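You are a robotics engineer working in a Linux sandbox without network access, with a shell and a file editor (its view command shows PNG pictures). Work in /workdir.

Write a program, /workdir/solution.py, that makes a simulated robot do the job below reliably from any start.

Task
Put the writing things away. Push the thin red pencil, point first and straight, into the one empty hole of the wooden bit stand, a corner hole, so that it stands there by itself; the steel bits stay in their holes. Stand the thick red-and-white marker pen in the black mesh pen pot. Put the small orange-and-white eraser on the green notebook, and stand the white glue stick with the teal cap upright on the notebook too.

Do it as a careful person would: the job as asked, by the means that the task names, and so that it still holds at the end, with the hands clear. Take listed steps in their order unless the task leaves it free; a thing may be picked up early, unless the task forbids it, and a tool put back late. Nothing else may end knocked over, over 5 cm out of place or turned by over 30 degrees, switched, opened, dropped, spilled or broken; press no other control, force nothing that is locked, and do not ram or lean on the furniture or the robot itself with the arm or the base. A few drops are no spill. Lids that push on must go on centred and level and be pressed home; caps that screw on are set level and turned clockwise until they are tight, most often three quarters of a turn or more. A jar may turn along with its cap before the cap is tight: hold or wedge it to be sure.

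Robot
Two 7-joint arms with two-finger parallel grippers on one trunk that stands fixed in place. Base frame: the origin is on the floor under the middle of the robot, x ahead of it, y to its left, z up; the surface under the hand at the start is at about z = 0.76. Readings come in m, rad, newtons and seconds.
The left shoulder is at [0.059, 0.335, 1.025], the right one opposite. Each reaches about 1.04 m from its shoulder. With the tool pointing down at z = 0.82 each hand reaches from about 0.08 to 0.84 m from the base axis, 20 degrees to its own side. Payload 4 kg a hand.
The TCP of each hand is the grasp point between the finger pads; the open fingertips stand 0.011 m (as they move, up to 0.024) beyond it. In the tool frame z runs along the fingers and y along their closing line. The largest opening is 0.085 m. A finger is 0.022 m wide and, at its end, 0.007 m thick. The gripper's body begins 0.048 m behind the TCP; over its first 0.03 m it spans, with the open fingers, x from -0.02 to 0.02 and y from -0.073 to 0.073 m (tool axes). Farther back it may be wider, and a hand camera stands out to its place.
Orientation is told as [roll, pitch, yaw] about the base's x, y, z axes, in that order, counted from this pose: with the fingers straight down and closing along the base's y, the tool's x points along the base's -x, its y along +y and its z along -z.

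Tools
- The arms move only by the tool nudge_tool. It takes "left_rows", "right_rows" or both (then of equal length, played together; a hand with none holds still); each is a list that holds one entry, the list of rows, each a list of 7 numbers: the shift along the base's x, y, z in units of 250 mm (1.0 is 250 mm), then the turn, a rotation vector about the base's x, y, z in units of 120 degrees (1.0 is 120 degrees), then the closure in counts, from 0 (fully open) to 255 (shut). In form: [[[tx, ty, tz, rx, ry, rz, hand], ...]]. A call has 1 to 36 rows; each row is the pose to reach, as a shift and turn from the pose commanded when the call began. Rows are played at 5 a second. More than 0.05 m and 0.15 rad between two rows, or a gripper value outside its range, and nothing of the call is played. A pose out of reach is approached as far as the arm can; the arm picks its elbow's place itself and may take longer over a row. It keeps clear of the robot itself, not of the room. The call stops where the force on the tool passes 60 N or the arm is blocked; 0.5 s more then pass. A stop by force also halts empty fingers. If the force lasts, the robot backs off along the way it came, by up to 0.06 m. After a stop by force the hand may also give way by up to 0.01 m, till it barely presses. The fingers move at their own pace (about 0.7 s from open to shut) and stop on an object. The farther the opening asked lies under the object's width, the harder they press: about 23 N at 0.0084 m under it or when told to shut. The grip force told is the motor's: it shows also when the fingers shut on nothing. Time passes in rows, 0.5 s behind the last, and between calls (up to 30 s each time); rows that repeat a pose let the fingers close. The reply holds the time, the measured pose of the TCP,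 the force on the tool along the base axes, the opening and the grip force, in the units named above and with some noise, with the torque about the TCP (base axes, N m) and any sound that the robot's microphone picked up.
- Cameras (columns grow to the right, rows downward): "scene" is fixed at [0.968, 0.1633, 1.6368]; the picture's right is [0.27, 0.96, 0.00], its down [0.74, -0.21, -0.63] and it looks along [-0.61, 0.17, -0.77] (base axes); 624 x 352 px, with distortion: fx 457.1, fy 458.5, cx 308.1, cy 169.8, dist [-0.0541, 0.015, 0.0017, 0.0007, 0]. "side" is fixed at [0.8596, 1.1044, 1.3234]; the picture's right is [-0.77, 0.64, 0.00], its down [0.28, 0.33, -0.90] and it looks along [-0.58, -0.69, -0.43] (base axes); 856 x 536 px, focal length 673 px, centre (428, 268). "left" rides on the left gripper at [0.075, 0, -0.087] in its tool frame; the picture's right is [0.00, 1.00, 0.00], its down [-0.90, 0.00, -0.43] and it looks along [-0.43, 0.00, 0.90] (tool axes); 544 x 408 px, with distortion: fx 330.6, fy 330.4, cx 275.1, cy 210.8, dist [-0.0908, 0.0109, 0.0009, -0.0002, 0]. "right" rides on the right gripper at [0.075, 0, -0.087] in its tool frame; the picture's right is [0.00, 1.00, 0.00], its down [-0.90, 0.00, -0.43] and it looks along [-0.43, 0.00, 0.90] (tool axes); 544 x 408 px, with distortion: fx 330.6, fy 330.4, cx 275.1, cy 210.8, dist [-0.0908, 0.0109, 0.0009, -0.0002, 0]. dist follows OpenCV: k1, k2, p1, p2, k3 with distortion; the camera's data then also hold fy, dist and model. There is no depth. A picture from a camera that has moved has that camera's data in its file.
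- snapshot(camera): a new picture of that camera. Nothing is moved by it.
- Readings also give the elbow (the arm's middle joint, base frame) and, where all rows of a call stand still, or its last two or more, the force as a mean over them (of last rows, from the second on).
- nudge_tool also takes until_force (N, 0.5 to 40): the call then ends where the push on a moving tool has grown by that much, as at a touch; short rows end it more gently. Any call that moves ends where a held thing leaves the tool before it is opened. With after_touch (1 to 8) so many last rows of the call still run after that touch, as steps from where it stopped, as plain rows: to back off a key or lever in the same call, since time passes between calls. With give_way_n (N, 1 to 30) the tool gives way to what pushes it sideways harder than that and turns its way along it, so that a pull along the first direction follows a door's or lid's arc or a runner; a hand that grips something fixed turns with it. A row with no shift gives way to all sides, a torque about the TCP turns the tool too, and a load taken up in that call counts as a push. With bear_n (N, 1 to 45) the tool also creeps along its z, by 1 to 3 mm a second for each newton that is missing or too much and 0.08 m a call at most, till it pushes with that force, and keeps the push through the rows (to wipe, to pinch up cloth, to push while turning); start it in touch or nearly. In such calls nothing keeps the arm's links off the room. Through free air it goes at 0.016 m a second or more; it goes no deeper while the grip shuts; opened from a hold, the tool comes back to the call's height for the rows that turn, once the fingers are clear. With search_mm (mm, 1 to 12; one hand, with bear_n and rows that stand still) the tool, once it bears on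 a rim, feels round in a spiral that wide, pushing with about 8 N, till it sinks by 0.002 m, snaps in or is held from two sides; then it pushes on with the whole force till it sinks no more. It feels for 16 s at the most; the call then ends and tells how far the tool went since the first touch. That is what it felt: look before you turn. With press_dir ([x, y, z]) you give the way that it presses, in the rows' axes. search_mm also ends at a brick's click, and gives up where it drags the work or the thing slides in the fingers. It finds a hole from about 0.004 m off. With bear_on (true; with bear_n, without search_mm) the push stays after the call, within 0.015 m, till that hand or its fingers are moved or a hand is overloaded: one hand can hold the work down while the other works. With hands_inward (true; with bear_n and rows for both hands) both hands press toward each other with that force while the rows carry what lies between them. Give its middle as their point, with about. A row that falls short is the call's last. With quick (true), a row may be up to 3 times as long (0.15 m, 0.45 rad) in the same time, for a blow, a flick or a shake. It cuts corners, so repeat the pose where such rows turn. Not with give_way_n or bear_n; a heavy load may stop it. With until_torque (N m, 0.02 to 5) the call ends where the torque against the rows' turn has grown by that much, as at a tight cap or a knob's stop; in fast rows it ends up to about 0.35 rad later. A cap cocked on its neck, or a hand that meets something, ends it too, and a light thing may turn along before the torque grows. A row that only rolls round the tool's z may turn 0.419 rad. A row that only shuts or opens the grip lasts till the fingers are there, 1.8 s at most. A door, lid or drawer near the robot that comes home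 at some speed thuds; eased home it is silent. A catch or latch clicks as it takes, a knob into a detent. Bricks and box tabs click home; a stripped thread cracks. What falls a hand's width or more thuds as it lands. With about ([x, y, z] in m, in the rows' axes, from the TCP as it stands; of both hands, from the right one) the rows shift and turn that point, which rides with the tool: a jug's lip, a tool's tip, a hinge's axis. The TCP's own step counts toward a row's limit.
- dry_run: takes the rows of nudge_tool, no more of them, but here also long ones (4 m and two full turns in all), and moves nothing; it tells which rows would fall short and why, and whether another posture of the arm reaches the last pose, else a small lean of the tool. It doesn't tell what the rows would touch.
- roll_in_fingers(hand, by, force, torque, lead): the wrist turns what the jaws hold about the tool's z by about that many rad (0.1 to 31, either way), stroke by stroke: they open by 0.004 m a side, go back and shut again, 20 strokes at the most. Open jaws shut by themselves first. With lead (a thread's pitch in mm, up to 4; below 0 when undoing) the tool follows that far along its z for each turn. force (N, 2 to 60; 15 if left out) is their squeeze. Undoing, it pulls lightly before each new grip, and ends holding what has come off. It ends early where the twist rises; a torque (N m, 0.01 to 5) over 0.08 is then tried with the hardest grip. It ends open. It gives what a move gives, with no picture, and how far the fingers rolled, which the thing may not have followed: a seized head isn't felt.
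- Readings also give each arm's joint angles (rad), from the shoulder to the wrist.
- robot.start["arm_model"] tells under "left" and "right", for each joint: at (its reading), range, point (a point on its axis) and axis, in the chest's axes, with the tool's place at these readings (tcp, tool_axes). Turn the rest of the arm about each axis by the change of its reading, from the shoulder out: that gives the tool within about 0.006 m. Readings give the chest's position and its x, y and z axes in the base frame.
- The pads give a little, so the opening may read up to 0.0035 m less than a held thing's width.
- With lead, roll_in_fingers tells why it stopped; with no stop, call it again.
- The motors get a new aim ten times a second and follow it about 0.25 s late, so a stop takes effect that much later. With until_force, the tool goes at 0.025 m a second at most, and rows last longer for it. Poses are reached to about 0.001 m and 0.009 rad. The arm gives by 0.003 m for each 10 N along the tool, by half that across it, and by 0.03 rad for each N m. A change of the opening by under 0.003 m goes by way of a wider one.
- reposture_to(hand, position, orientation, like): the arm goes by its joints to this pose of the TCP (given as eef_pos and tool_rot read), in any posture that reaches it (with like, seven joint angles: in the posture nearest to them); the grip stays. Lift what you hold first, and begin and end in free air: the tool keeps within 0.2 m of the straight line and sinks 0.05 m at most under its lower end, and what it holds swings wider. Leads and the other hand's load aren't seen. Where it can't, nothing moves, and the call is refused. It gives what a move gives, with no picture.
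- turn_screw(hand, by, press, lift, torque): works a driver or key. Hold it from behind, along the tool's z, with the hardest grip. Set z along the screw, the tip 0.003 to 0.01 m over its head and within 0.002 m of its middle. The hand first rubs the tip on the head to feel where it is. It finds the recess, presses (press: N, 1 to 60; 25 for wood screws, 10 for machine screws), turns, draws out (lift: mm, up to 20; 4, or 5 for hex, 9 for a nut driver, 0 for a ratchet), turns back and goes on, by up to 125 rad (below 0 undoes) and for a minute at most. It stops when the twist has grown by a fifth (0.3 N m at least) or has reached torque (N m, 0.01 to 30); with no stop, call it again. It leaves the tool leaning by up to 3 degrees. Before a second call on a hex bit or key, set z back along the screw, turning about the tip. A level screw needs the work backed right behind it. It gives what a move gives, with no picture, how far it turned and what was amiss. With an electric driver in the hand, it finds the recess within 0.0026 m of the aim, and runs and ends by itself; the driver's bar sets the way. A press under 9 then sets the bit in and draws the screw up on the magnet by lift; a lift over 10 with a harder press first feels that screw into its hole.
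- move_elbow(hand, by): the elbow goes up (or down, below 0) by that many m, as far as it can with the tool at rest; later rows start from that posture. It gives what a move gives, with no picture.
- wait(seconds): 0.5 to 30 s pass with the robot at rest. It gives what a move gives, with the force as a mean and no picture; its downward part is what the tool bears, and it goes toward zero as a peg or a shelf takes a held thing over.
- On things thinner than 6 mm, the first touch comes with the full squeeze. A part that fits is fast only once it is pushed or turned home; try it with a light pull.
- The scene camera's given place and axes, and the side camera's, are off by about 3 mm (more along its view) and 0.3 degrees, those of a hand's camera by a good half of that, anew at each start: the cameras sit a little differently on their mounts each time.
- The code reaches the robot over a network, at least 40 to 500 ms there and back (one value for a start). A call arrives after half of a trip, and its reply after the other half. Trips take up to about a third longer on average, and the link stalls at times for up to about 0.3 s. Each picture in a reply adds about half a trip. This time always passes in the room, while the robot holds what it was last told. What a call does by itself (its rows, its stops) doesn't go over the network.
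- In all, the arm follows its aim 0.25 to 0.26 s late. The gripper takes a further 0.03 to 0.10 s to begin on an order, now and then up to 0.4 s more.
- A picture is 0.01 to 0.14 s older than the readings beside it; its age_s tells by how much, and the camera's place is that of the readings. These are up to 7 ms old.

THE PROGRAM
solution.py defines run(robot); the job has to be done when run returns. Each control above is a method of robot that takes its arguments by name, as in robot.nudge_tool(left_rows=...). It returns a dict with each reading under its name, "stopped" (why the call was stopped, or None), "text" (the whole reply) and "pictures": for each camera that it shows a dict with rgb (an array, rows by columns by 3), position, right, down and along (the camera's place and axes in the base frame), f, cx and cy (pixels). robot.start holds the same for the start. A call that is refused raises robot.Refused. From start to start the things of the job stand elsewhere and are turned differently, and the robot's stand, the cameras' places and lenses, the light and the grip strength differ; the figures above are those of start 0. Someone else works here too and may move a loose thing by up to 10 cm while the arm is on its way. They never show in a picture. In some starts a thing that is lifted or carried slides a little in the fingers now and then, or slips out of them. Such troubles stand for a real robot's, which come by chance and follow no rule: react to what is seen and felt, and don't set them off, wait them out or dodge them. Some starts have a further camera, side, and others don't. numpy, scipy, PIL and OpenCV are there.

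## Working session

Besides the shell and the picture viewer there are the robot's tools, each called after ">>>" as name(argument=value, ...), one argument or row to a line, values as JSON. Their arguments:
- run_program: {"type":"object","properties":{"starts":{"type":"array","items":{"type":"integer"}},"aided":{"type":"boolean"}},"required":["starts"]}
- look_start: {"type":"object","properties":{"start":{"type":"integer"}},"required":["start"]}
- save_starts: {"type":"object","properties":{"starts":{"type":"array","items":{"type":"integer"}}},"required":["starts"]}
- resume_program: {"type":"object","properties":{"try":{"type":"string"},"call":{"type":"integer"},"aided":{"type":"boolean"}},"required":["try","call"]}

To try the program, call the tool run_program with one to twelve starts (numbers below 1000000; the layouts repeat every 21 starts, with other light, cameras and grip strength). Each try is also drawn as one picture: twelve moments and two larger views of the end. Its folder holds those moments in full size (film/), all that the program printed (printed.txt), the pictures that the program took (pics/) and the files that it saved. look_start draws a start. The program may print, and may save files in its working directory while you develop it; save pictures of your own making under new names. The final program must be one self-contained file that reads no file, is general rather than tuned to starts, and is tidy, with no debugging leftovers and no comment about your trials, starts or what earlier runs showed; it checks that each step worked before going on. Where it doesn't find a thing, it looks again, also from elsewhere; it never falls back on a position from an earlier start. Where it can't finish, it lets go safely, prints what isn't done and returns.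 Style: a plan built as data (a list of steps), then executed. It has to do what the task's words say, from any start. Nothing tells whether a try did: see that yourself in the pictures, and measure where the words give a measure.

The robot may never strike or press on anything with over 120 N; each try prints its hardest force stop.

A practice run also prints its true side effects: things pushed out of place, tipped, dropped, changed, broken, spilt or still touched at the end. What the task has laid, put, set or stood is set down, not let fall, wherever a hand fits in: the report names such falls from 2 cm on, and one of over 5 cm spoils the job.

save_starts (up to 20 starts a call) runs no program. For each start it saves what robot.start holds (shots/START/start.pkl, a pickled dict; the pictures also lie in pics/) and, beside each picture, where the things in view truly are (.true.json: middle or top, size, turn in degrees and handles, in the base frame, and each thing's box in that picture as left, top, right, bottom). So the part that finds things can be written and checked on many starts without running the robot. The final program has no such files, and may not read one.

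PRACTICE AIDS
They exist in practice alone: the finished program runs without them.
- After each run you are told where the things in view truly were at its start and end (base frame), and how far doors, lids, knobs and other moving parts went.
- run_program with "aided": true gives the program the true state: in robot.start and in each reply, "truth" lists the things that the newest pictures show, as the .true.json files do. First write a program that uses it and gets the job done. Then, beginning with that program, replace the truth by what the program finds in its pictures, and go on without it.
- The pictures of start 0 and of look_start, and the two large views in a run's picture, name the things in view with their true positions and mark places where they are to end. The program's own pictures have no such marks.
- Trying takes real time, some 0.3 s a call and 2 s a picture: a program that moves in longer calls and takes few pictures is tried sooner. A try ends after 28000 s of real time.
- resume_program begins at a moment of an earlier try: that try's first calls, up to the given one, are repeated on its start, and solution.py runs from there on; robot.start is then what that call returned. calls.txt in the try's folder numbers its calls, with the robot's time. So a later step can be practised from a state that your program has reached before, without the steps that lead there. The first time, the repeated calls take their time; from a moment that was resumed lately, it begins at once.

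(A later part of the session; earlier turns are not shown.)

```bash
cd /workdir && ls && wc -l src/*.py && cat src/00_head.py src/10_things.py
```

```text
dev
log.txt
pics
runs
shots
solution.py
src
start0
view
   68 src/00_head.py
  167 src/10_things.py
  169 src/20_vision.py
   38 src/25_pot.py
  126 src/26_stand.py
  106 src/28_hand.py
  138 src/30_model.py
  175 src/40_arm.py
  242 src/50_desk.py
  256 src/60_take.py
  296 src/70_put.py
  125 src/80_plan.py
 1906 total
"""Put the writing things away: pencil into the bit stand, marker into the pen pot,
eraser and glue stick onto the notebook.

Things are found by fitting small colour models to the pictures. Every move is chosen
with a model of the arm and of what stands on the table. The job itself is the list PLAN.
"""
import itertools
from collections import deque
from contextlib import suppress
from dataclasses import dataclass, replace
from functools import partial

import cv2
import numpy as np
from scipy.spatial import ConvexHull
from scipy.spatial.transform import Rotation
from scipy.stats import theilslopes

TABLE = 0.76
UP = np.array([0.0, 0.0, 1.0])
HANDS = ("left", "right")


class Setback(Exception):
    """A try at a step went wrong in a way that another try may mend."""


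class Slipped(Setback):
    """The held thing has left the fingers."""


class Stalled(Setback):
    """An arm didn't get where it was to go."""


class Awkward(Setback):
    """A thing lies so that no grip serves to put it away."""


class Missing(Setback):
    """A search all over the table hasn't found a thing."""


def unit(v):
    return v / np.maximum(np.linalg.norm(v, axis=-1, keepdims=True), 1e-9)


def level(yaw):
    """Level unit vector(s) with this heading."""
    yaw = np.asarray(yaw, float)
    return np.stack([np.cos(yaw), np.sin(yaw), np.zeros_like(yaw)], -1)


def wrap(angle):
    return (angle + np.pi) % (2 * np.pi) - np.pi


def ramp(x, zero, one):
    return np.clip((x - zero) / (one - zero), 0.0, 1.0)


def apart(a, b):
    """Distance between two points as seen from above."""
    return float(np.hypot(a[0] - b[0], a[1] - b[1]))


def grid(*axes):
    return np.array(list(itertools.product(*axes)), float)


# ---------------------------------------------------------------- the things

@dataclass(frozen=True)
class Kind:
    """Size and looks of a thing. Its own x runs along its length; z points up or,
    on a round thing, toward the camera. A patch is (colour, wanted, weight, points)."""
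    size: tuple
    round: bool = False
    key: str = ""           # the colour by which it is first noticed ...
    key_x: float = 0.0      # ... and where along its length that colour lies
    patches: tuple = ()
    sway: float = 0.0       # how far its top may lean out when it stands
    stances: tuple = ((0, 0.0),)        # its x level (0), up (1) or down (-1), and how much that is expected
    bars: tuple = (0.76, 0.65, 0.65)    # scores that settle a close look: anywhere, where sighted, where seen well


def barrel(start, end, radius, count):
    """Points on the near side of a round thing."""
    return np.array([[x, radius * np.sin(a), radius * np.cos(a)]
                     for x in np.linspace(start, end, count) for a in (-0.75, 0.0, 0.75)])


def hoops(places, radius):
    """Points all round a round thing."""
    return np.array([[x, radius * np.sin(a), radius * np.cos(a)] for x in places for a in np.arange(6) * np.pi / 3])


def flanks(start, end, offset, count):
    return grid(np.linspace(start, end, count), (-offset, offset), (0.0,))


def outline(start, end, half_width, heights, count=5):
    """Points round a rectangle."""
    sides = grid(np.linspace(start, end, count), (-half_width, half_width), heights)
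    return np.vstack([sides, grid((start, end), (-half_width / 3, half_width / 3), heights)])


def eraser_kind(width, height):
    side, top = width / 2, (height / 2,)
    tip = np.vstack([grid((0.016, 0.022, 0.028), (-side, side), top), grid((0.031,), (-side / 2, 0.0, side / 2), top)])
    return Kind((0.062, width, height), False, "orange", -0.012, (
        ("bright orange", True, 3.0, outline(-0.028, 0.0065, side - 0.002, top, 5)),
        ("white", True, 2.0, outline(0.013, 0.028, side - 0.003, top, 3)),
        ("orange", False, 1.5, outline(-0.043, 0.024, 0.022, (0.0,), 5)),
        ("edge", True, 1.5, tip)), bars=(0.82, 0.78, 0.7))


HOLES = grid((-0.048, -0.024, 0.0, 0.024, 0.048), (-0.013, 0.013), (0.0095,))
CORNER_HOLES = HOLES[np.abs(HOLES[:, 0]) > 0.04]
HOLE_DEPTH = 0.009
BIT_HEIGHT = 0.016          # above the stand
PAINT_END = 0.0714          # from the pencil's middle toward its point
PAINT_LENGTH = 0.136
POT_FLOOR = 0.005

KINDS = {
    "pencil": Kind((0.172, 0.0076, 0.0076), True, "red", 0.0, (
        ("red", True, 3.0, barrel(-0.055, 0.066, 0.003, 9)),
        ("red", True, 1.0, np.vstack([barrel(-0.061, -0.058, 0.003, 2), barrel(0.0695, 0.0725, 0.003, 2)])),
        ("red", False, 1.0, np.vstack([barrel(-0.068, -0.065, 0.003, 2), barrel(0.0765, 0.0795, 0.002, 2)])),
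        ("red", False, 1.5, flanks(-0.055, 0.066, 0.008, 7)),
        ("white", True, 0.4, barrel(-0.074, -0.066, 0.002, 3)),
        ("pink", True, 0.3, barrel(-0.083, -0.080, 0.002, 2)),
        ("tan", True, 0.4, barrel(0.077, 0.083, 0.001, 3))), 0.008),
    "marker": Kind((0.135, 0.018, 0.018), True, "red", 0.043, (
        ("red", True, 3.0, np.vstack([barrel(0.021, 0.064, 0.0085, 4), hoops((0.05, 0.06), 0.007)])),
        ("white", True, 2.0, barrel(-0.056, 0.014, 0.008, 6)),
        ("red", True, 0.5, barrel(-0.065, -0.063, 0.005, 2)),
        ("red", False, 1.0, np.vstack([flanks(0.022, 0.064, 0.015, 4), flanks(0.076, 0.082, 0.003, 2)])),
        ("white", False, 0.3, flanks(-0.05, 0.01, 0.014, 4))), 0.045, ((0, 0.0), (1, -0.1), (-1, -0.1))),
    "glue": Kind((0.097, 0.025, 0.025), True, "teal", 0.036, (
        ("teal", True, 3.0, np.vstack([barrel(0.016, 0.045, 0.0115, 4), flanks(0.018, 0.045, 0.010, 3),
                                       grid((0.047,), (0.0,), (-0.009, 0.0))])),
        ("teal", False, 1.5, np.vstack([flanks(0.018, 0.045, 0.018, 4), grid((0.055,), (-0.006, 0.006), (-0.016,))])),
        ("white", True, 0.8, np.vstack([barrel(-0.024, 0.008, 0.011, 4), barrel(-0.045, -0.040, 0.011, 2)])),
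        ("white", False, 0.2, flanks(-0.044, 0.0, 0.018, 4))), 0.0, ((0, 0.0), (1, 0.1))),
    "eraser": eraser_kind(0.022, 0.012),
    "notebook": Kind((0.21, 0.15, 0.013), False, "green", 0.0, (
        ("green", True, 2.0, outline(-0.100, 0.100, 0.068, (0.0065,), 7)),
        ("green", True, 1.0, grid(np.linspace(-0.08, 0.08, 5), (-0.045, 0.0, 0.045), (0.0065,))),
        ("green", False, 1.0, outline(-0.117, 0.117, 0.087, (0.0,), 7)))),
    "stand": Kind((0.128, 0.056, 0.019), False, "wood", 0.0, (
        ("wood", True, 2.0, outline(-0.061, 0.061, 0.0255, (0.0095,), 9)),
        ("wood", True, 1.0, grid((-0.058, -0.036, -0.012, 0.012, 0.036, 0.058), (-0.013, 0.0, 0.013), (0.0095,))),
        ("wood", False, 2.0, outline(-0.080, 0.080, 0.044, (0.0,), 7)),
        ("wood", False, 0.3, HOLES))),
    "pot": Kind((0.098, 0.08, 0.08), True, bars=(0.45, 0.33, 0.25)),
}
ERASER_ON_EDGE = eraser_kind(0.012, 0.022)
PENCIL_IN_HOLE = replace(KINDS["pencil"], patches=(
    ("red", True, 3.0, barrel(-0.058, 0.045, 0.0016, 9)),
    ("red", True, 0.7, barrel(-0.059, -0.054, 0.0016, 2)),
    ("red", False, 1.0, barrel(-0.069, -0.065, 0.002, 2)),
    ("red", False, 1.5, flanks(-0.055, 0.066, 0.007, 7)),
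    ("pink", True, 0.5, barrel(-0.083, -0.079, 0.0016, 2))))
MARKER_IN_POT = replace(KINDS["marker"], patches=(     # its barrel is in shadow or behind the mesh
    ("red", True, 3.0, barrel(0.023, 0.063, 0.0085, 6)),
    ("white", True, 0.6, barrel(-0.056, 0.014, 0.008, 6)),
    ("red", True, 0.3, barrel(-0.066, -0.063, 0.005, 2)),
    ("red", False, 1.5, barrel(-0.05, 0.012, 0.004, 6)),
    ("red", False, 1.0, np.vstack([flanks(0.022, 0.064, 0.015, 4), flanks(0.078, 0.084, 0.003, 2)]))))


@dataclass
class Thing:
    """Where a thing is: its middle and the direction of its length."""
    name: str
    centre: np.ndarray
    axis: np.ndarray
    score: float = 1.0
    on_edge: bool = False

    @property
    def kind(self):
        return ERASER_ON_EDGE if self.on_edge else KINDS[self.name]

    @property
    def yaw(self):
        return float(np.arctan2(self.axis[1], self.axis[0]))

    @property
    def upright(self):
        return abs(self.axis[2]) > 0.7

    @property
    def slope(self):
        """The sine of its lean, if it is upright."""
        return float(np.hypot(*self.axis[:2]))

    @property
    def height(self):
        return self.kind.size[0 if self.upright else 2]

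    @property
    def top(self):
        return self.centre[2] + self.height / 2

    @property
    def foot(self):
        return self.centre[2] - self.height / 2

    @property
    def frame(self):
        """Axes of a thing that lies flat, as columns."""
        return np.column_stack([self.axis, np.cross(UP, self.axis), UP])

    def point(self, local):
        return self.centre + np.asarray(local) @ self.frame.T

    def inset(self, points):
        """How far points lie inside the outline of a thing that lies flat."""
        local = (np.asarray(points) - self.centre) @ self.frame
        return (np.array(self.kind.size[:2]) / 2 - np.abs(local[..., :2])).min(-1)


def in_hole(thing):
    return thing.name == "pencil" and thing.upright


def outline_of(thing):
    """Points spread over a thing, to tell how much of it a picture shows."""
    length, width, _ = thing.kind.size
    spine = thing.centre + np.linspace(-0.5, 0.5, 7)[:, None] * length * thing.axis
    sides = np.array([[1, 0, 0], [0, 1, 0]]) if thing.upright else thing.frame.T[1:2]
    return np.vstack([spine + way * width / 2 * side for side in sides for way in (-1, 1)])
```

```bash
cd /workdir && cat src/50_desk.py
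```

```text
# ---------------------------------------------------------------- knowing where things are

CHANGE_OF_HAND = 8.0
LOOKING_TILTS = np.array([-0.2, 0.0, 0.2, 0.45, 0.7, 0.9])
VANTAGES = ((0.45, 0.3), (0.45, 0.75), (0.8, 0.45), (0.8, 0.0), (0.45, -0.1), (0.5, -0.5))


class Desk:
    """The robot's two arms and all that it knows about the things on the table."""

    def __init__(self, robot):
        self.robot = robot
        self.arms = {hand: Arm(robot, hand) for hand in HANDS}
        self.arm = None         # the one at work
        self.things = {}
        self.sure = set()       # seen well by a hand's camera
        self.put_away = set()
        self.fallen = set()     # those that have slipped out of the fingers
        self.first_seen = {}
        self.last_seen = {}
        self.mistaken = {name: [] for name in KINDS}
        self.earlier_views = {name: deque(maxlen=3) for name in KINDS}
        self.hole = None        # the empty one, in the stand's own frame
        self.failed = []        # (hand, pose) that could not be reached or did not work
        self.bad_grips = []     # those that have not caught their thing
        self.taken_with = {}    # the grip in which each thing was last picked up from where it lay
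        self.pencil_floor = None    # where the pencil's point was left in the hole
        self.watch = None       # follows the pencil while it is held
        pictures = robot.start["pictures"]
        self.fixed_cameras = [camera for camera in pictures if camera not in HANDS]
        for hand, arm in self.arms.items():
            self.notice(arm.view(pictures[hand]), KINDS)
        self.survey([self.arms[camera].view(picture) if camera in HANDS else View(picture)
                     for camera, picture in pictures.items()], [name for name in KINDS if name not in self.sure])

    def posts(self, *without):
        """All that is to be kept clear of, the robot's own columns included."""
        columns = [[*arm.shoulder[:2], 0.06, arm.shoulder[2] + 0.06] for arm in self.arms.values()]
        return np.array([[0.0, 0.0, 0.05, 2.0], *columns,
                         *(post for name, thing in self.things.items() if name not in without
                           for post in posts_of(thing))])

    def hazard(self, load, poses):
        """The cost of a second with a load at these poses, for what it would fall on. The table surely
        reaches as far as the things that were found on it; near that border a thing may bounce off."""
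        if not load:
            return 0.0
        ground = np.vstack([outline_of(thing)[:, :2] for thing in {**self.things, **self.first_seen}.values()])
        sides = ConvexHull(ground).equations
        centres = poses[..., :3] + axes_of(poses) @ load.centre
        beyond = (centres[..., :2] @ sides[:, :2].T + sides[:, 2]).max(-1)
        over_bits = ramp(self.things["stand"].inset(centres), -0.05, 0.0) if "stand" in self.things else 0.0
        return 8 * ramp(beyond + 0.4 * (centres[..., 2] - TABLE), -0.06, 0.16) ** 2 + 2 * over_bits

    def sight(self, view, name, near=None):
        """The best fit of a thing that is still about, standing or lying. From one side the two may
        look alike; earlier pictures tell them apart."""
        avoid = self.mistaken[name] if near is None else ()
        if name == "pot":
            return find_pot([view], near, avoid=avoid)
        fits = [(self.find_resting(view, name, upright, near, avoid), bias) for upright, bias in KINDS[name].stances]
        if name == "eraser" and name in self.fallen:
            fits.append((self.find_resting(view, name, 0, near, avoid, on_edge=True), -0.06))
        if name == "pencil" and self.pencil_floor is not None:
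            fits.append((find_in_hole([view], self.pencil_floor), 0.0))
        fits = [(fit, fit.score + bias + self.backing(fit)) for fit, bias in fits if fit]
        self.earlier_views[name].append(view)
        return max(fits, key=lambda rated: rated[1])[0] if fits else None

    def find_resting(self, view, name, upright, near, avoid, on_edge=False):
        """The best fit of a thing on the table or on the notebook."""
        fit = find(view, name, TABLE, upright, near, avoid=avoid, on_edge=on_edge)
        notebook, pot = self.things.get("notebook"), self.things.get("pot")
        if fit and upright and pot and apart(fit.centre, pot.centre) < pot.kind.size[1] / 2:
            return None
        if fit and notebook and name not in ("notebook", "stand") and notebook.inset(fit.centre) > -0.02:
            raised = find(view, name, notebook.top, upright, fit.centre, 0.06, on_edge=on_edge)
            if raised and notebook.inset(raised.centre) > 0:
                return raised
        return fit

    def backing(self, fit):
        return sum(max(view.match(fit.kind, fit.centre[None], fit.axis[None])[0] - FOUND, 0.0)
                   for view in self.earlier_views[fit.name])

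    def believe(self, thing, sure=False):
        old = self.things.get(thing.name)
        if thing.name in ("stand", "notebook") and old and thing.axis @ old.axis < 0:
            thing = replace(thing, axis=-thing.axis)
        self.things[thing.name] = thing
        self.last_seen[thing.name] = thing.centre
        if sure:
            self.sure.add(thing.name)
            self.first_seen.setdefault(thing.name, thing)

    def forget(self, name):
        self.things.pop(name, None)
        self.sure.discard(name)
        self.put_away.discard(name)
        if name == "stand":
            self.hole = None

    def notice(self, view, names):
        """Takes in those of these things that a hand's camera shows whole and beyond doubt."""
        for name in names:
            known = self.things.get(name)
            settled = name == "stand" and self.hole is not None
            if settled or known and (in_hole(known) or view.shows(outline_of(known)) < 0.9):
                continue
            fit = self.sight(view, name, known and known.centre)
            if fit and fit.score > fit.kind.bars[0] + (0.0 if known else 0.08) and view.shows(outline_of(fit)) > 0.9:
                self.believe(fit, sure=True)

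    def survey(self, views, names):
        """Takes for each thing the place that most of these pictures agree on."""
        for name in names:
            if name == "pot":
                pot = find_pot(views, avoid=self.mistaken[name])
                fits = [pot] if pot.score > 0.25 * len(views) ** 0.7 else []
            else:
                fits = [fit for fit in (self.sight(view, name) for view in views) if fit and fit.score > FOUND + 0.05]
            if fits:
                self.believe(max(fits, key=lambda fit: fit.score + sum(
                    other.score - FOUND for other in fits if apart(fit.centre, other.centre) < 0.04)))

    def fixed_views(self):
        return [View(self.robot.snapshot(camera=camera)["pictures"][camera]) for camera in self.fixed_cameras]

    def search(self, name):
        """Yields sets of pictures that may show a thing: first with no move, then from where it last
        was, then from all over the table."""
        if self.arm:
            yield [self.arm.view()]
        yield self.fixed_views()
        if name in self.last_seen:
            self.look_at(self.last_seen[name], 0.42)
            yield [self.arm.view()]
        for place in VANTAGES:
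            self.look_at(np.array([*place, TABLE]), 0.42)
            yield [self.arm.view()]

    def locate(self, name, sure=False):
        """A thing's place. If it isn't known, it is looked for."""
        pictures = self.search(name)
        while True:
            if name in self.things and sure and name not in self.sure:
                self.look_at(self.things[name].centre, 0.3)
                if not self.look_again(name):
                    self.mistaken[name].append(self.last_seen[name])
            if name in self.things:
                return self.things[name]
            views = next(pictures, None)
            if views is None:
                self.mistaken[name].clear()
                raise Missing(f"the {name} is nowhere to be seen")
            self.survey(views, [name])

    def look_again(self, name, others=True):
        """Looks for a thing near its known place with the working hand; forgets it if it isn't there."""
        view, known = self.arm.view(), self.things[name]
        fit = self.sight(view, name, known.centre)
        hidden = 1 - view.shows(outline_of(fit)) if fit else 1.0
        anywhere, sighted, seen_well = known.kind.bars
        needed = anywhere * (1 - (1.0 if name == "pot" else 0.25) * hidden) if hidden < 0.6 else np.inf
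        if fit and hidden < 0.8 and apart(fit.centre, known.centre) < 0.012:
            needed = min(needed, seen_well if name in self.sure else sighted)
        if not fit or fit.score < needed:
            if name not in self.sure and view.shows(outline_of(known)) > 0.8:
                self.mistaken[name].append(known.centre)
            self.failed.append((self.arm.hand, self.arm.pose))
            self.forget(name)
            return None
        self.believe(fit, sure=True)
        if others:
            self.notice(view, [other for other in self.things if other != name and other not in self.put_away])
        return view

    def effort(self, hand, poses):
        """The cost of getting a hand to these poses, and of trying again what has failed."""
        arm = self.arms[hand]
        cost = duration(wound(arm.shoulder, poses, arm.pose, arm.roll) - arm.pose)
        if self.arm and hand != self.arm.hand:
            cost = cost + CHANGE_OF_HAND
        for failed_hand, pose in self.failed:
            if failed_hand == hand:
                cost = cost + 15 * ramp(duration(nearest_turn(poses, pose) - pose), 0.9, 0.0)
        return cost

    def use(self, hand):
        """Sets one arm to work, after parking the other."""
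        for arm in () if self.arm else self.arms.values():
            if arm.twisted:
                arm.raise_elbow()
        if self.arm is not self.arms[hand]:
            self.park(self.arms[HANDS[1 - HANDS.index(hand)]])
            self.arm = self.arms[hand]
        return self.arm

    def pose_costs(self, arm, poses):
        return pose_cost(arm.shoulder, poses, arm.balls(), self.posts())

    def park(self, arm):
        place = arm.shoulder + [0.17, 0.45 * np.sign(arm.shoulder[1]), 0.03]
        if np.linalg.norm(arm.position - place) > 0.02:
            poses = pose_of(place, YAWS, 0.0)
            self.go(arm, poses, self.pose_costs(arm, poses))

    def go(self, arm, poses, costs=0.0, then=lambda choice: ()):
        """Takes an arm to the cheapest of these poses that it can reach; `then` gives the poses
        that it must be able to go on to from there."""
        poses = np.atleast_2d(poses)
        unwound = False
        for attempt in range(5):
            choice = np.argmin(costs + self.effort(arm.hand, poses))
            if arm.travel(poses[choice], self.posts(), partial(self.hazard, arm.load), then(choice)):
                return
            if not unwound and (arm.twisted or attempt == 2):
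                arm.unwind()
                unwound = True
            else:
                self.failed.append((arm.hand, poses[choice]))
        raise Stalled(f"the {arm.hand} arm finds no way there")

    def look_at(self, point, distance, tilts=LOOKING_TILTS, yaws=YAWS):
        """Brings a hand's camera to the most convenient of these views of a point, looking past its load."""
        poses, hands = looking_at(point, *grid(yaws, tilts).T, distance), HANDS
        if self.arm and self.arm.load:
            poses, hands = moved(poses, across=0.3 * distance), [self.arm.hand]
        costs = {hand: self.pose_costs(self.arms[hand], poses) + 2 * np.abs(poses[:, 4] - 0.1) for hand in hands}
        hand = min(hands, key=lambda hand: np.min(costs[hand] + self.effort(hand, poses)))
        self.go(self.use(hand), poses, costs[hand])

    def look_round(self, point):
        """Yields a growing list of close pictures of a point, taken from two sides."""
        views, yaws = [], YAWS
        for _ in range(2):
            self.look_at(point, 0.3, (-0.75, -0.55, 0.9), yaws)
            views.append(self.arm.view())
            yield views
            yaws = self.arm.pose[3] + np.array([-1.5, -1.2, -0.9, 0.9, 1.2, 1.5])
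```

```bash
cd /workdir && cat src/60_take.py src/80_plan.py
```

```text
# ---------------------------------------------------------------- picking up

PLAYS = ((0.026, 0.0), (0.014, 4.0))    # how much wider than a thing the fingers open, and the dislike of that
RELEASE = 0.02                          # the same when they let go
THIN = 0.01                             # thinner things are pinched with the fingertips on the table
REAR_IN_SIGHT = 0.041                   # how far behind the pinch the camera sees a held pencil
TOPPLED = 0.14                          # the slope beyond which the pencil no longer counts as straight


@dataclass
class Grip:
    pose: np.ndarray
    load: Load
    dislike: float
    opening: float = MAX_OPENING
    hand: str = ""

    @property
    def tips(self):
        return self.pose[:3] + grid((0,), (-self.opening / 2, self.opening / 2), (0.02,)) @ axes_of(self.pose).T

    def likeness(self, other):
        """From 0 to 1: how nearly two grips put the fingertips in the same places."""
        return ramp(np.linalg.norm(self.tips[:, None] - other.tips, axis=-1).min(1).max(), 0.011, 0.002)


def grip_on(thing, pose, down, width, dislike):
    axes = axes_of(pose)
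    load = Load(thing.name, (thing.centre - pose[:3]) @ axes, thing.axis @ axes, down @ axes, width)
    return Grip(pose, load, dislike)


def low_pinch(point, support, yaw, tilt, width):
    """The pose in which the pads pinch over `point` with their lowest corner just above the support."""
    tip = fingertip(width)
    pose = pose_with([-PAD_HALF_WIDTH * min(tilt / 0.7, 1.0), 0.0, tip], point, yaw, tilt)
    pose[2] = support + 0.001 + tip * np.cos(tilt) + PAD_HALF_WIDTH * np.sin(tilt)
    return pose


def grips_on(thing, step):
    """All the ways to take a thing. A rod that lies is taken with the fingers slanting toward
    the end that is to go down; slanting as much the other way then stands it up."""
    length, width, _ = thing.kind.size
    if in_hole(thing):
        pinch = thing.centre + (length / 2 - step.holds[0][0]) * thing.axis
        poses = [pose_with([-0.003, 0, 0.013], pinch, yaw, slant - np.arctan2(-thing.axis[2], level(yaw) @ thing.axis))
                 for yaw in thing.yaw + YAWS for slant in (0.61, 0.785, 0.96)]
        return [grip_on(thing, pose, thing.axis, width, 0.0)
                for pose in poses if abs(thing.axis @ axes_of(pose)[:, 1]) < 0.06]
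    if thing.upright:
        pinch = thing.centre + (step.holds[0][0] - length / 2) * UP
        return [grip_on(thing, pose_with([0, 0, 0.008], pinch, yaw, tilt), -UP, width, 3 * tilt)
                for yaw, tilt in grid(YAWS, (0.0, 0.35, 0.7, 0.95))]
    if thing.on_edge:       # by its ends, like a rod that points across
        return [grip_on(thing, low_pinch(thing.centre - 0.0115 * level(yaw), thing.foot, yaw, 0.785, length),
                        level(yaw), length, 0.0) for yaw in thing.yaw + np.array([-0.5, 0.5]) * np.pi]
    if not step.ends:
        return [grip_on(thing, low_pinch(thing.point([shift, 0, 0]), thing.foot, thing.yaw + turn, tilt, span),
                        -UP, span, 3 * tilt + 60 * span + 50 * abs(shift))
                for turn, span in zip(np.pi / 2 * np.arange(4), (width, length) * 2) if span < MAX_OPENING
                for shift in (length * np.linspace(-0.38, 0.38, 5) if thing.kind.round else (0.0,))
                for tilt in (0.0, 0.3, 0.6, 0.85)]
    grips = []
    for end, (reach, tilt, dislike) in itertools.product(step.ends, step.holds):
        down = end * thing.axis
        pinch = thing.centre + (length / 2 - reach) * down
        pose = low_pinch(pinch, thing.foot, np.arctan2(down[1], down[0]), tilt, width)
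        grips.append(grip_on(thing, pose, down, width, dislike))
    return grips


def puts_for(desk, step, hand, load):
    """All the poses in which a hand could put its load away, and their costs."""
    spots = step.spots(desk, step)
    yaws = np.tile(YAWS + desk.things[step.target].yaw, len(spots))
    feet, dislike = np.repeat(spots[:, :3], len(YAWS), 0), np.repeat(spots[:, 3], len(YAWS))
    poses = pose_with(load.foot, feet, yaws, load.tilt)
    shoulder, posts = desk.arms[hand].shoulder, desk.posts(step.thing, step.target)
    balls = np.vstack([hand_balls(min(load.width + RELEASE, MAX_OPENING)), load.balls()])
    stages = poses, moved(poses, up=step.over), moved(poses, *step.hover), moved(poses, back=0.08)
    costs = np.max([pose_cost(shoulder, stage, balls, posts) for stage in stages], axis=0)
    if step.target == "stand":      # best square to the stand, and not reaching over the bits
        costs += 8 * np.sin(2 * (yaws - desk.things["stand"].yaw)) ** 2
        costs += 5 * ramp(level(yaws) @ outward(desk), -0.2, -0.7)
    return poses, costs + dislike


def best_grip(desk, step, thing):
    """The hand and grip that make taking a thing and putting it away easiest, and their cost."""
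    grips = [replace(grip, opening=min(grip.load.width + play, MAX_OPENING), dislike=grip.dislike + dislike)
             for grip in grips_on(thing, step) for play, dislike in PLAYS]
    poses = np.array([grip.pose for grip in grips])
    posts = desk.posts(thing.name, *(["notebook"] if thing.foot > TABLE + 0.005 else []))
    choices = []
    for hand in [desk.taken_with[thing.name].hand] if in_hole(thing) else HANDS:
        arm, puts = desk.arms[hand], {}
        for grip, effort in zip(grips, desk.effort(hand, poses)):
            stages = np.array([grip.pose, moved(grip.pose, up=0.06)])
            cost = grip.dislike + pose_cost(arm.shoulder, stages, hand_balls(grip.opening), posts).max()
            if step.target:
                key = (round(grip.load.tilt, 2), round(grip.load.foot[2], 3), grip.load.width)
                if key not in puts:
                    put_poses, put_costs = puts_for(desk, step, hand, grip.load)
                    best = np.argsort(put_costs)[:80]
                    puts[key] = put_poses[best], put_costs[best]
                put_poses, put_costs = puts[key]
                cost += np.min(put_costs + duration(wound(arm.shoulder, put_poses, grip.pose) - grip.pose))
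            effort += 15 * sum(grip.likeness(bad) for bad in desk.bad_grips)
            choices.append((cost + min(effort, RULED_OUT / 2), replace(grip, hand=hand), cost))
    return min(choices, key=lambda choice: choice[0])[1:]


def gauge_lean(desk):
    """Fits the pencil in the hole to two pictures from different sides. If it is straight, it is put away."""
    *_, views = desk.look_round(desk.pencil_floor + 0.08 * UP)
    fit = find_in_hole(views, desk.pencil_floor)
    if fit.score < FOUND:
        desk.forget("pencil")
        raise Setback("the pencil isn't in the hole")
    desk.believe(fit, sure=True)
    if fit.slope < TOPPLED:
        desk.put_away.add("pencil")
    return fit


def line_up(desk, step):
    """Brings open fingers right before a thing, following it if it is moved, and gives the grip."""
    settled = False
    for _ in range(10):
        thing = desk.locate(step.thing)
        if in_hole(thing) and thing.name not in desk.sure:
            thing = gauge_lean(desk)
        if step.thing in desk.put_away:
            raise Setback(f"the {step.thing} is where it belongs after all")
        grip, cost = best_grip(desk, step, thing)
        if cost > RULED_OUT or step.ends and not thing.upright and len(desk.bad_grips) > 2:
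            if step.thing in desk.sure:
                raise Awkward(f"no grip on the {step.thing} serves")
            desk.locate(step.thing, sure=True)
            continue
        arm = desk.use(grip.hand)
        arm.opening = grip.opening
        ready = moved(grip.pose, back=0.07) if in_hole(thing) else moved(grip.pose, up=thing.top + 0.037 - grip.pose[2])
        if settled and arm.is_at(ready, 0.008, 0.1):
            return grip
        try:
            if settled or in_hole(thing):
                desk.go(arm, ready, then=lambda choice: [grip.pose])
            else:
                views = looking_at(thing.centre, grip.pose[3], LOOKING_TILTS, 0.25 + thing.height / 2)
                desk.go(arm, views, desk.pose_costs(arm, views) + 2 * np.abs(LOOKING_TILTS - grip.pose[4]),
                        then=lambda choice: [ready, grip.pose])
        except Stalled:
            desk.failed.append((arm.hand, grip.pose))
            raise
        if in_hole(thing):
            return grip
        seen = desk.look_again(step.thing, others=not settled)
        settled = bool(seen) and apart(thing.centre, desk.things[step.thing].centre) < (0.015 if settled else 0.05)
    raise Setback(f"the {step.thing} doesn't stay where it was seen")


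class PencilWatch:
    """Follows how the pencil slides and swings between the pads, by comparing the ends of its
    paint with a picture taken while it still lay level on the table."""

    def __init__(self, arm):
        self.arm, self.first, self.swing = arm, arm.load, 0.0
        rear, self.front = self.measure(arm.view())[0]
        self.ends = np.array([rear if abs(self.front - rear - PAINT_LENGTH) < 0.009 else np.nan, self.front])

    def measure(self, view):
        return paint_ends(view, self.arm.in_room(self.first.centre), self.arm.axes @ self.first.axis)

    def update(self, view):
        """A swing changes the paint's seeming length. With the rear end out of sight, a small
        move of the front end is taken for a swing and a large one for a slide."""
        centre, axis = self.first.centre, self.first.axis
        ends, beside = self.measure(view)
        rear, front = ends
        if np.isnan(front):
            return
        across = unit(np.cross(axis, CAMERA - centre))
        toward = np.cross(across, axis)
        pinch = ([-PAD_HALF_WIDTH, 0.0, fingertip(self.first.width)] - centre) @ axis
        levers = (ends - (CAMERA - centre) @ axis) * (ends - pinch) / ((CAMERA - centre) @ toward)
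        swing = np.diff(ends - self.ends)[0] / np.diff(levers)[0]
        if rear > pinch - REAR_IN_SIGHT and abs(swing) < 0.2:
            self.swing = swing
        elif abs(front - self.front) < 0.0045:
            self.swing += (front - self.front) / levers[1]
        self.front = front
        reach = front - levers[1] * self.swing - pinch
        paint_end = centre + (pinch + reach) * axis + reach * self.swing * toward + beside[1] * across
        axis = unit(axis + self.swing * toward + np.diff(beside)[0] / PAINT_LENGTH * across)
        self.arm.load = replace(self.first, centre=paint_end - PAINT_END * axis, axis=axis, down=axis)


def take(desk, step):
    """Picks a thing up and lifts it a little."""
    grip = line_up(desk, step)
    arm, thing = desk.arm, desk.things[step.thing]
    desk.bad_grips.append(grip)
    if in_hole(thing):
        arm.follow(grip.pose)
    elif grip.load.width < THIN:
        arm.lower(moved(grip.pose, up=-0.006), step=0.003)
    else:
        arm.lower(moved(grip.pose, up=0.001), step=0.005)
    if arm.position[2] > grip.pose[2] + (0.002 if grip.load.width < THIN and not in_hole(thing) else 0.004):
        raise Setback(f"the fingers met something on their way down to the {step.thing}")
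    arm.set_fingers(SHUT)
    width = float(arm.read("width"))
    desk.forget(step.thing)
    if not 0.45 * min(thing.kind.size) < width < grip.load.width + 0.005:
        arm.set_fingers(grip.opening)
        raise Setback(f"the fingers missed the {step.thing}")
    desk.bad_grips.pop()
    to_tool = arm.axes.T @ tool_frame(arm.pose[3], grip.pose[4])
    arm.load = Load(thing.name, arm.in_tool(thing.centre) * [1, 0, 1],
                    to_tool @ grip.load.axis, to_tool @ grip.load.down, width)
    watched = thing.name == "pencil" and arm.load.endwise
    if watched:
        desk.watch = PencilWatch(arm)
    if in_hole(thing):
        pull_out(desk)
        return take(desk, step)
    desk.taken_with[thing.name] = replace(grip, pose=arm.pose)
    arm.follow(moved(arm.pose, up=0.04))
    if watched and thing.name in desk.fallen and abs(desk.watch.front - PAINT_END) > 0.007:
        put_back(desk)
        raise Setback("the pencil lay aslant on something")


def fetch(desk, step):
    """Gets a step's thing into a hand, held so that it can be put away."""
    load = desk.arm and desk.arm.load
    if load and load.name == step.thing and load.endwise == bool(step.ends):
        return
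    if load:
        put_back(desk)
    prepare(desk, step)
    with suppress(Setback):
        desk.locate("pot", sure=True)
    if step.thing == "eraser" and step.thing in desk.fallen:
        with suppress(Awkward):
            turn_face_up(desk, step)
    try:
        take(desk, step)
    except Awkward:
        take(desk, replace(step, target=None, ends=()))
        lay_anew(desk, step)
        take(desk, step)


# ---------------------------------------------------------------- the plan

@dataclass(frozen=True)
class Step:
    words: str
    thing: str
    target: str
    spots: object           # gives the places (x, y, z, dislike) for the thing's foot
    put: object
    check: object           # gives the thing if pictures show it put away
    over: float             # the height from which the thing is lowered
    hover: tuple            # up, back, aside and across from the end pose: there the target is looked at again
    ends: tuple = ()        # the ends (along its x) that may go down; none if it is laid flat
    holds: tuple = ()       # ways to grip it: distance from that end, the fingers' slant, dislike


PLAN = [
    Step("push the pencil into the empty hole of the bit stand", "pencil", "stand",
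         hole_spots, push_in, pencil_stands, over=0.037, hover=(0.037, 0.0, 0.05, 0.018), ends=(1,),
         holds=((0.12, 0.785, 0), (0.138, 0.785, 3), (0.12, 0.61, 6), (0.09, 0.785, 25), (0.09, 0.61, 30))),
    Step("stand the marker in the pen pot", "marker", "pot",
         pot_spots, stand_in_pot, marker_stands, over=0.12, hover=(0.0, 0.19, 0.0, 0.07), ends=(-1, 1),
         holds=((0.118, 0.785, 0), (0.118, 0.61, 3), (0.116, 0.45, 7))),
    Step("put the eraser on the notebook", "eraser", "notebook",
         notebook_spots, set_down, on_notebook("eraser", False), over=0.03, hover=(0.03, 0.19)),
    Step("stand the glue stick on the notebook", "glue", "notebook",
         notebook_spots, set_down, on_notebook("glue", True), over=MOST_SLIDE, hover=(0.03, 0.17), ends=(-1,),
         holds=((0.066, 0.785, 0), (0.075, 0.61, 5))),
]
TRIES = 10      # at each step ...
ROUNDS = 3      # ... in each round through what is left of the plan


def prepare(desk, step):
    """Makes sure that a step's target is known."""
    desk.locate(step.target, sure=step.target == "pot")
    if step.target == "stand" and desk.hole is None:
        find_empty_hole(desk)


def confirm(desk, step, views):
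    """Tells whether one of these pictures, or else a close look, shows a step's result."""
    if step.thing not in desk.things:
        return False
    fit, looks = None, itertools.chain(([view] for view in views), desk.look_round(desk.things[step.thing].centre))
    with suppress(Setback):
        fit = next(filter(None, (step.check(desk, look) for look in looks)), None)
    if fit:
        desk.believe(fit)
        desk.put_away.add(step.thing)
    else:
        desk.forget(step.thing)
    return bool(fit)


def recover(desk, step, setback, give_up):
    """Gets the hand clear after a setback; to give up, it also sets its load down."""
    arm = desk.arm
    try:
        if isinstance(setback, Slipped):
            desk.fallen.add(step.thing)
            desk.last_seen[step.thing] = np.append(arm.position[:2], TABLE)
            arm.set_fingers(0.03)
        if arm and arm.position[2] < TABLE + 0.25:
            arm.follow(moved(arm.pose, up=0.07))
        if arm and arm.load and give_up:
            put_back(desk)
    except Setback as second:
        print(f"  and {second}")


def carry_out(desk, step):
    desk.failed.clear()
    desk.bad_grips.clear()
    for attempt in range(TRIES):
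        hopeless = False
        try:
            fetch(desk, step)
            step.put(desk, step)
            if step.thing not in desk.put_away and not confirm(desk, step, [desk.arm.view()]):
                print(f"  the {step.thing} isn't where it belongs")
        except Setback as setback:
            print(f"  {setback}")
            hopeless = isinstance(setback, Missing)
            recover(desk, step, setback, give_up=hopeless or attempt % 2 == 1)
        if hopeless or step.thing in desk.put_away:
            return


def withdraw(desk):
    """Sets down whatever is still held, if need be right under the hand, and draws the hand clear."""
    arm = desk.arm
    if not arm:
        return
    with suppress(Setback):
        if arm.load:
            put_back(desk)
    with suppress(Setback):
        if arm.load:
            arm.lower(moved(arm.pose, up=TABLE - arm.position[2]), step=0.005)
            let_go(desk, back=0.0)
    with suppress(Setback):
        desk.park(arm)


def still_to_do(desk):
    """Looks at the whole job once more and gives the steps whose result isn't there."""
    withdraw(desk)
    views = desk.fixed_views()
    return [step for step in PLAN if step.thing not in desk.put_away or not confirm(desk, step, views)]


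def run(robot):
    desk, steps = Desk(robot), PLAN
    for _ in range(ROUNDS):
        for step in steps:
            carry_out(desk, step)
        steps = still_to_do(desk)
        if not steps:
            break
    withdraw(desk)
    for step in steps:
        print(f"NOT DONE: {step.words}")
```

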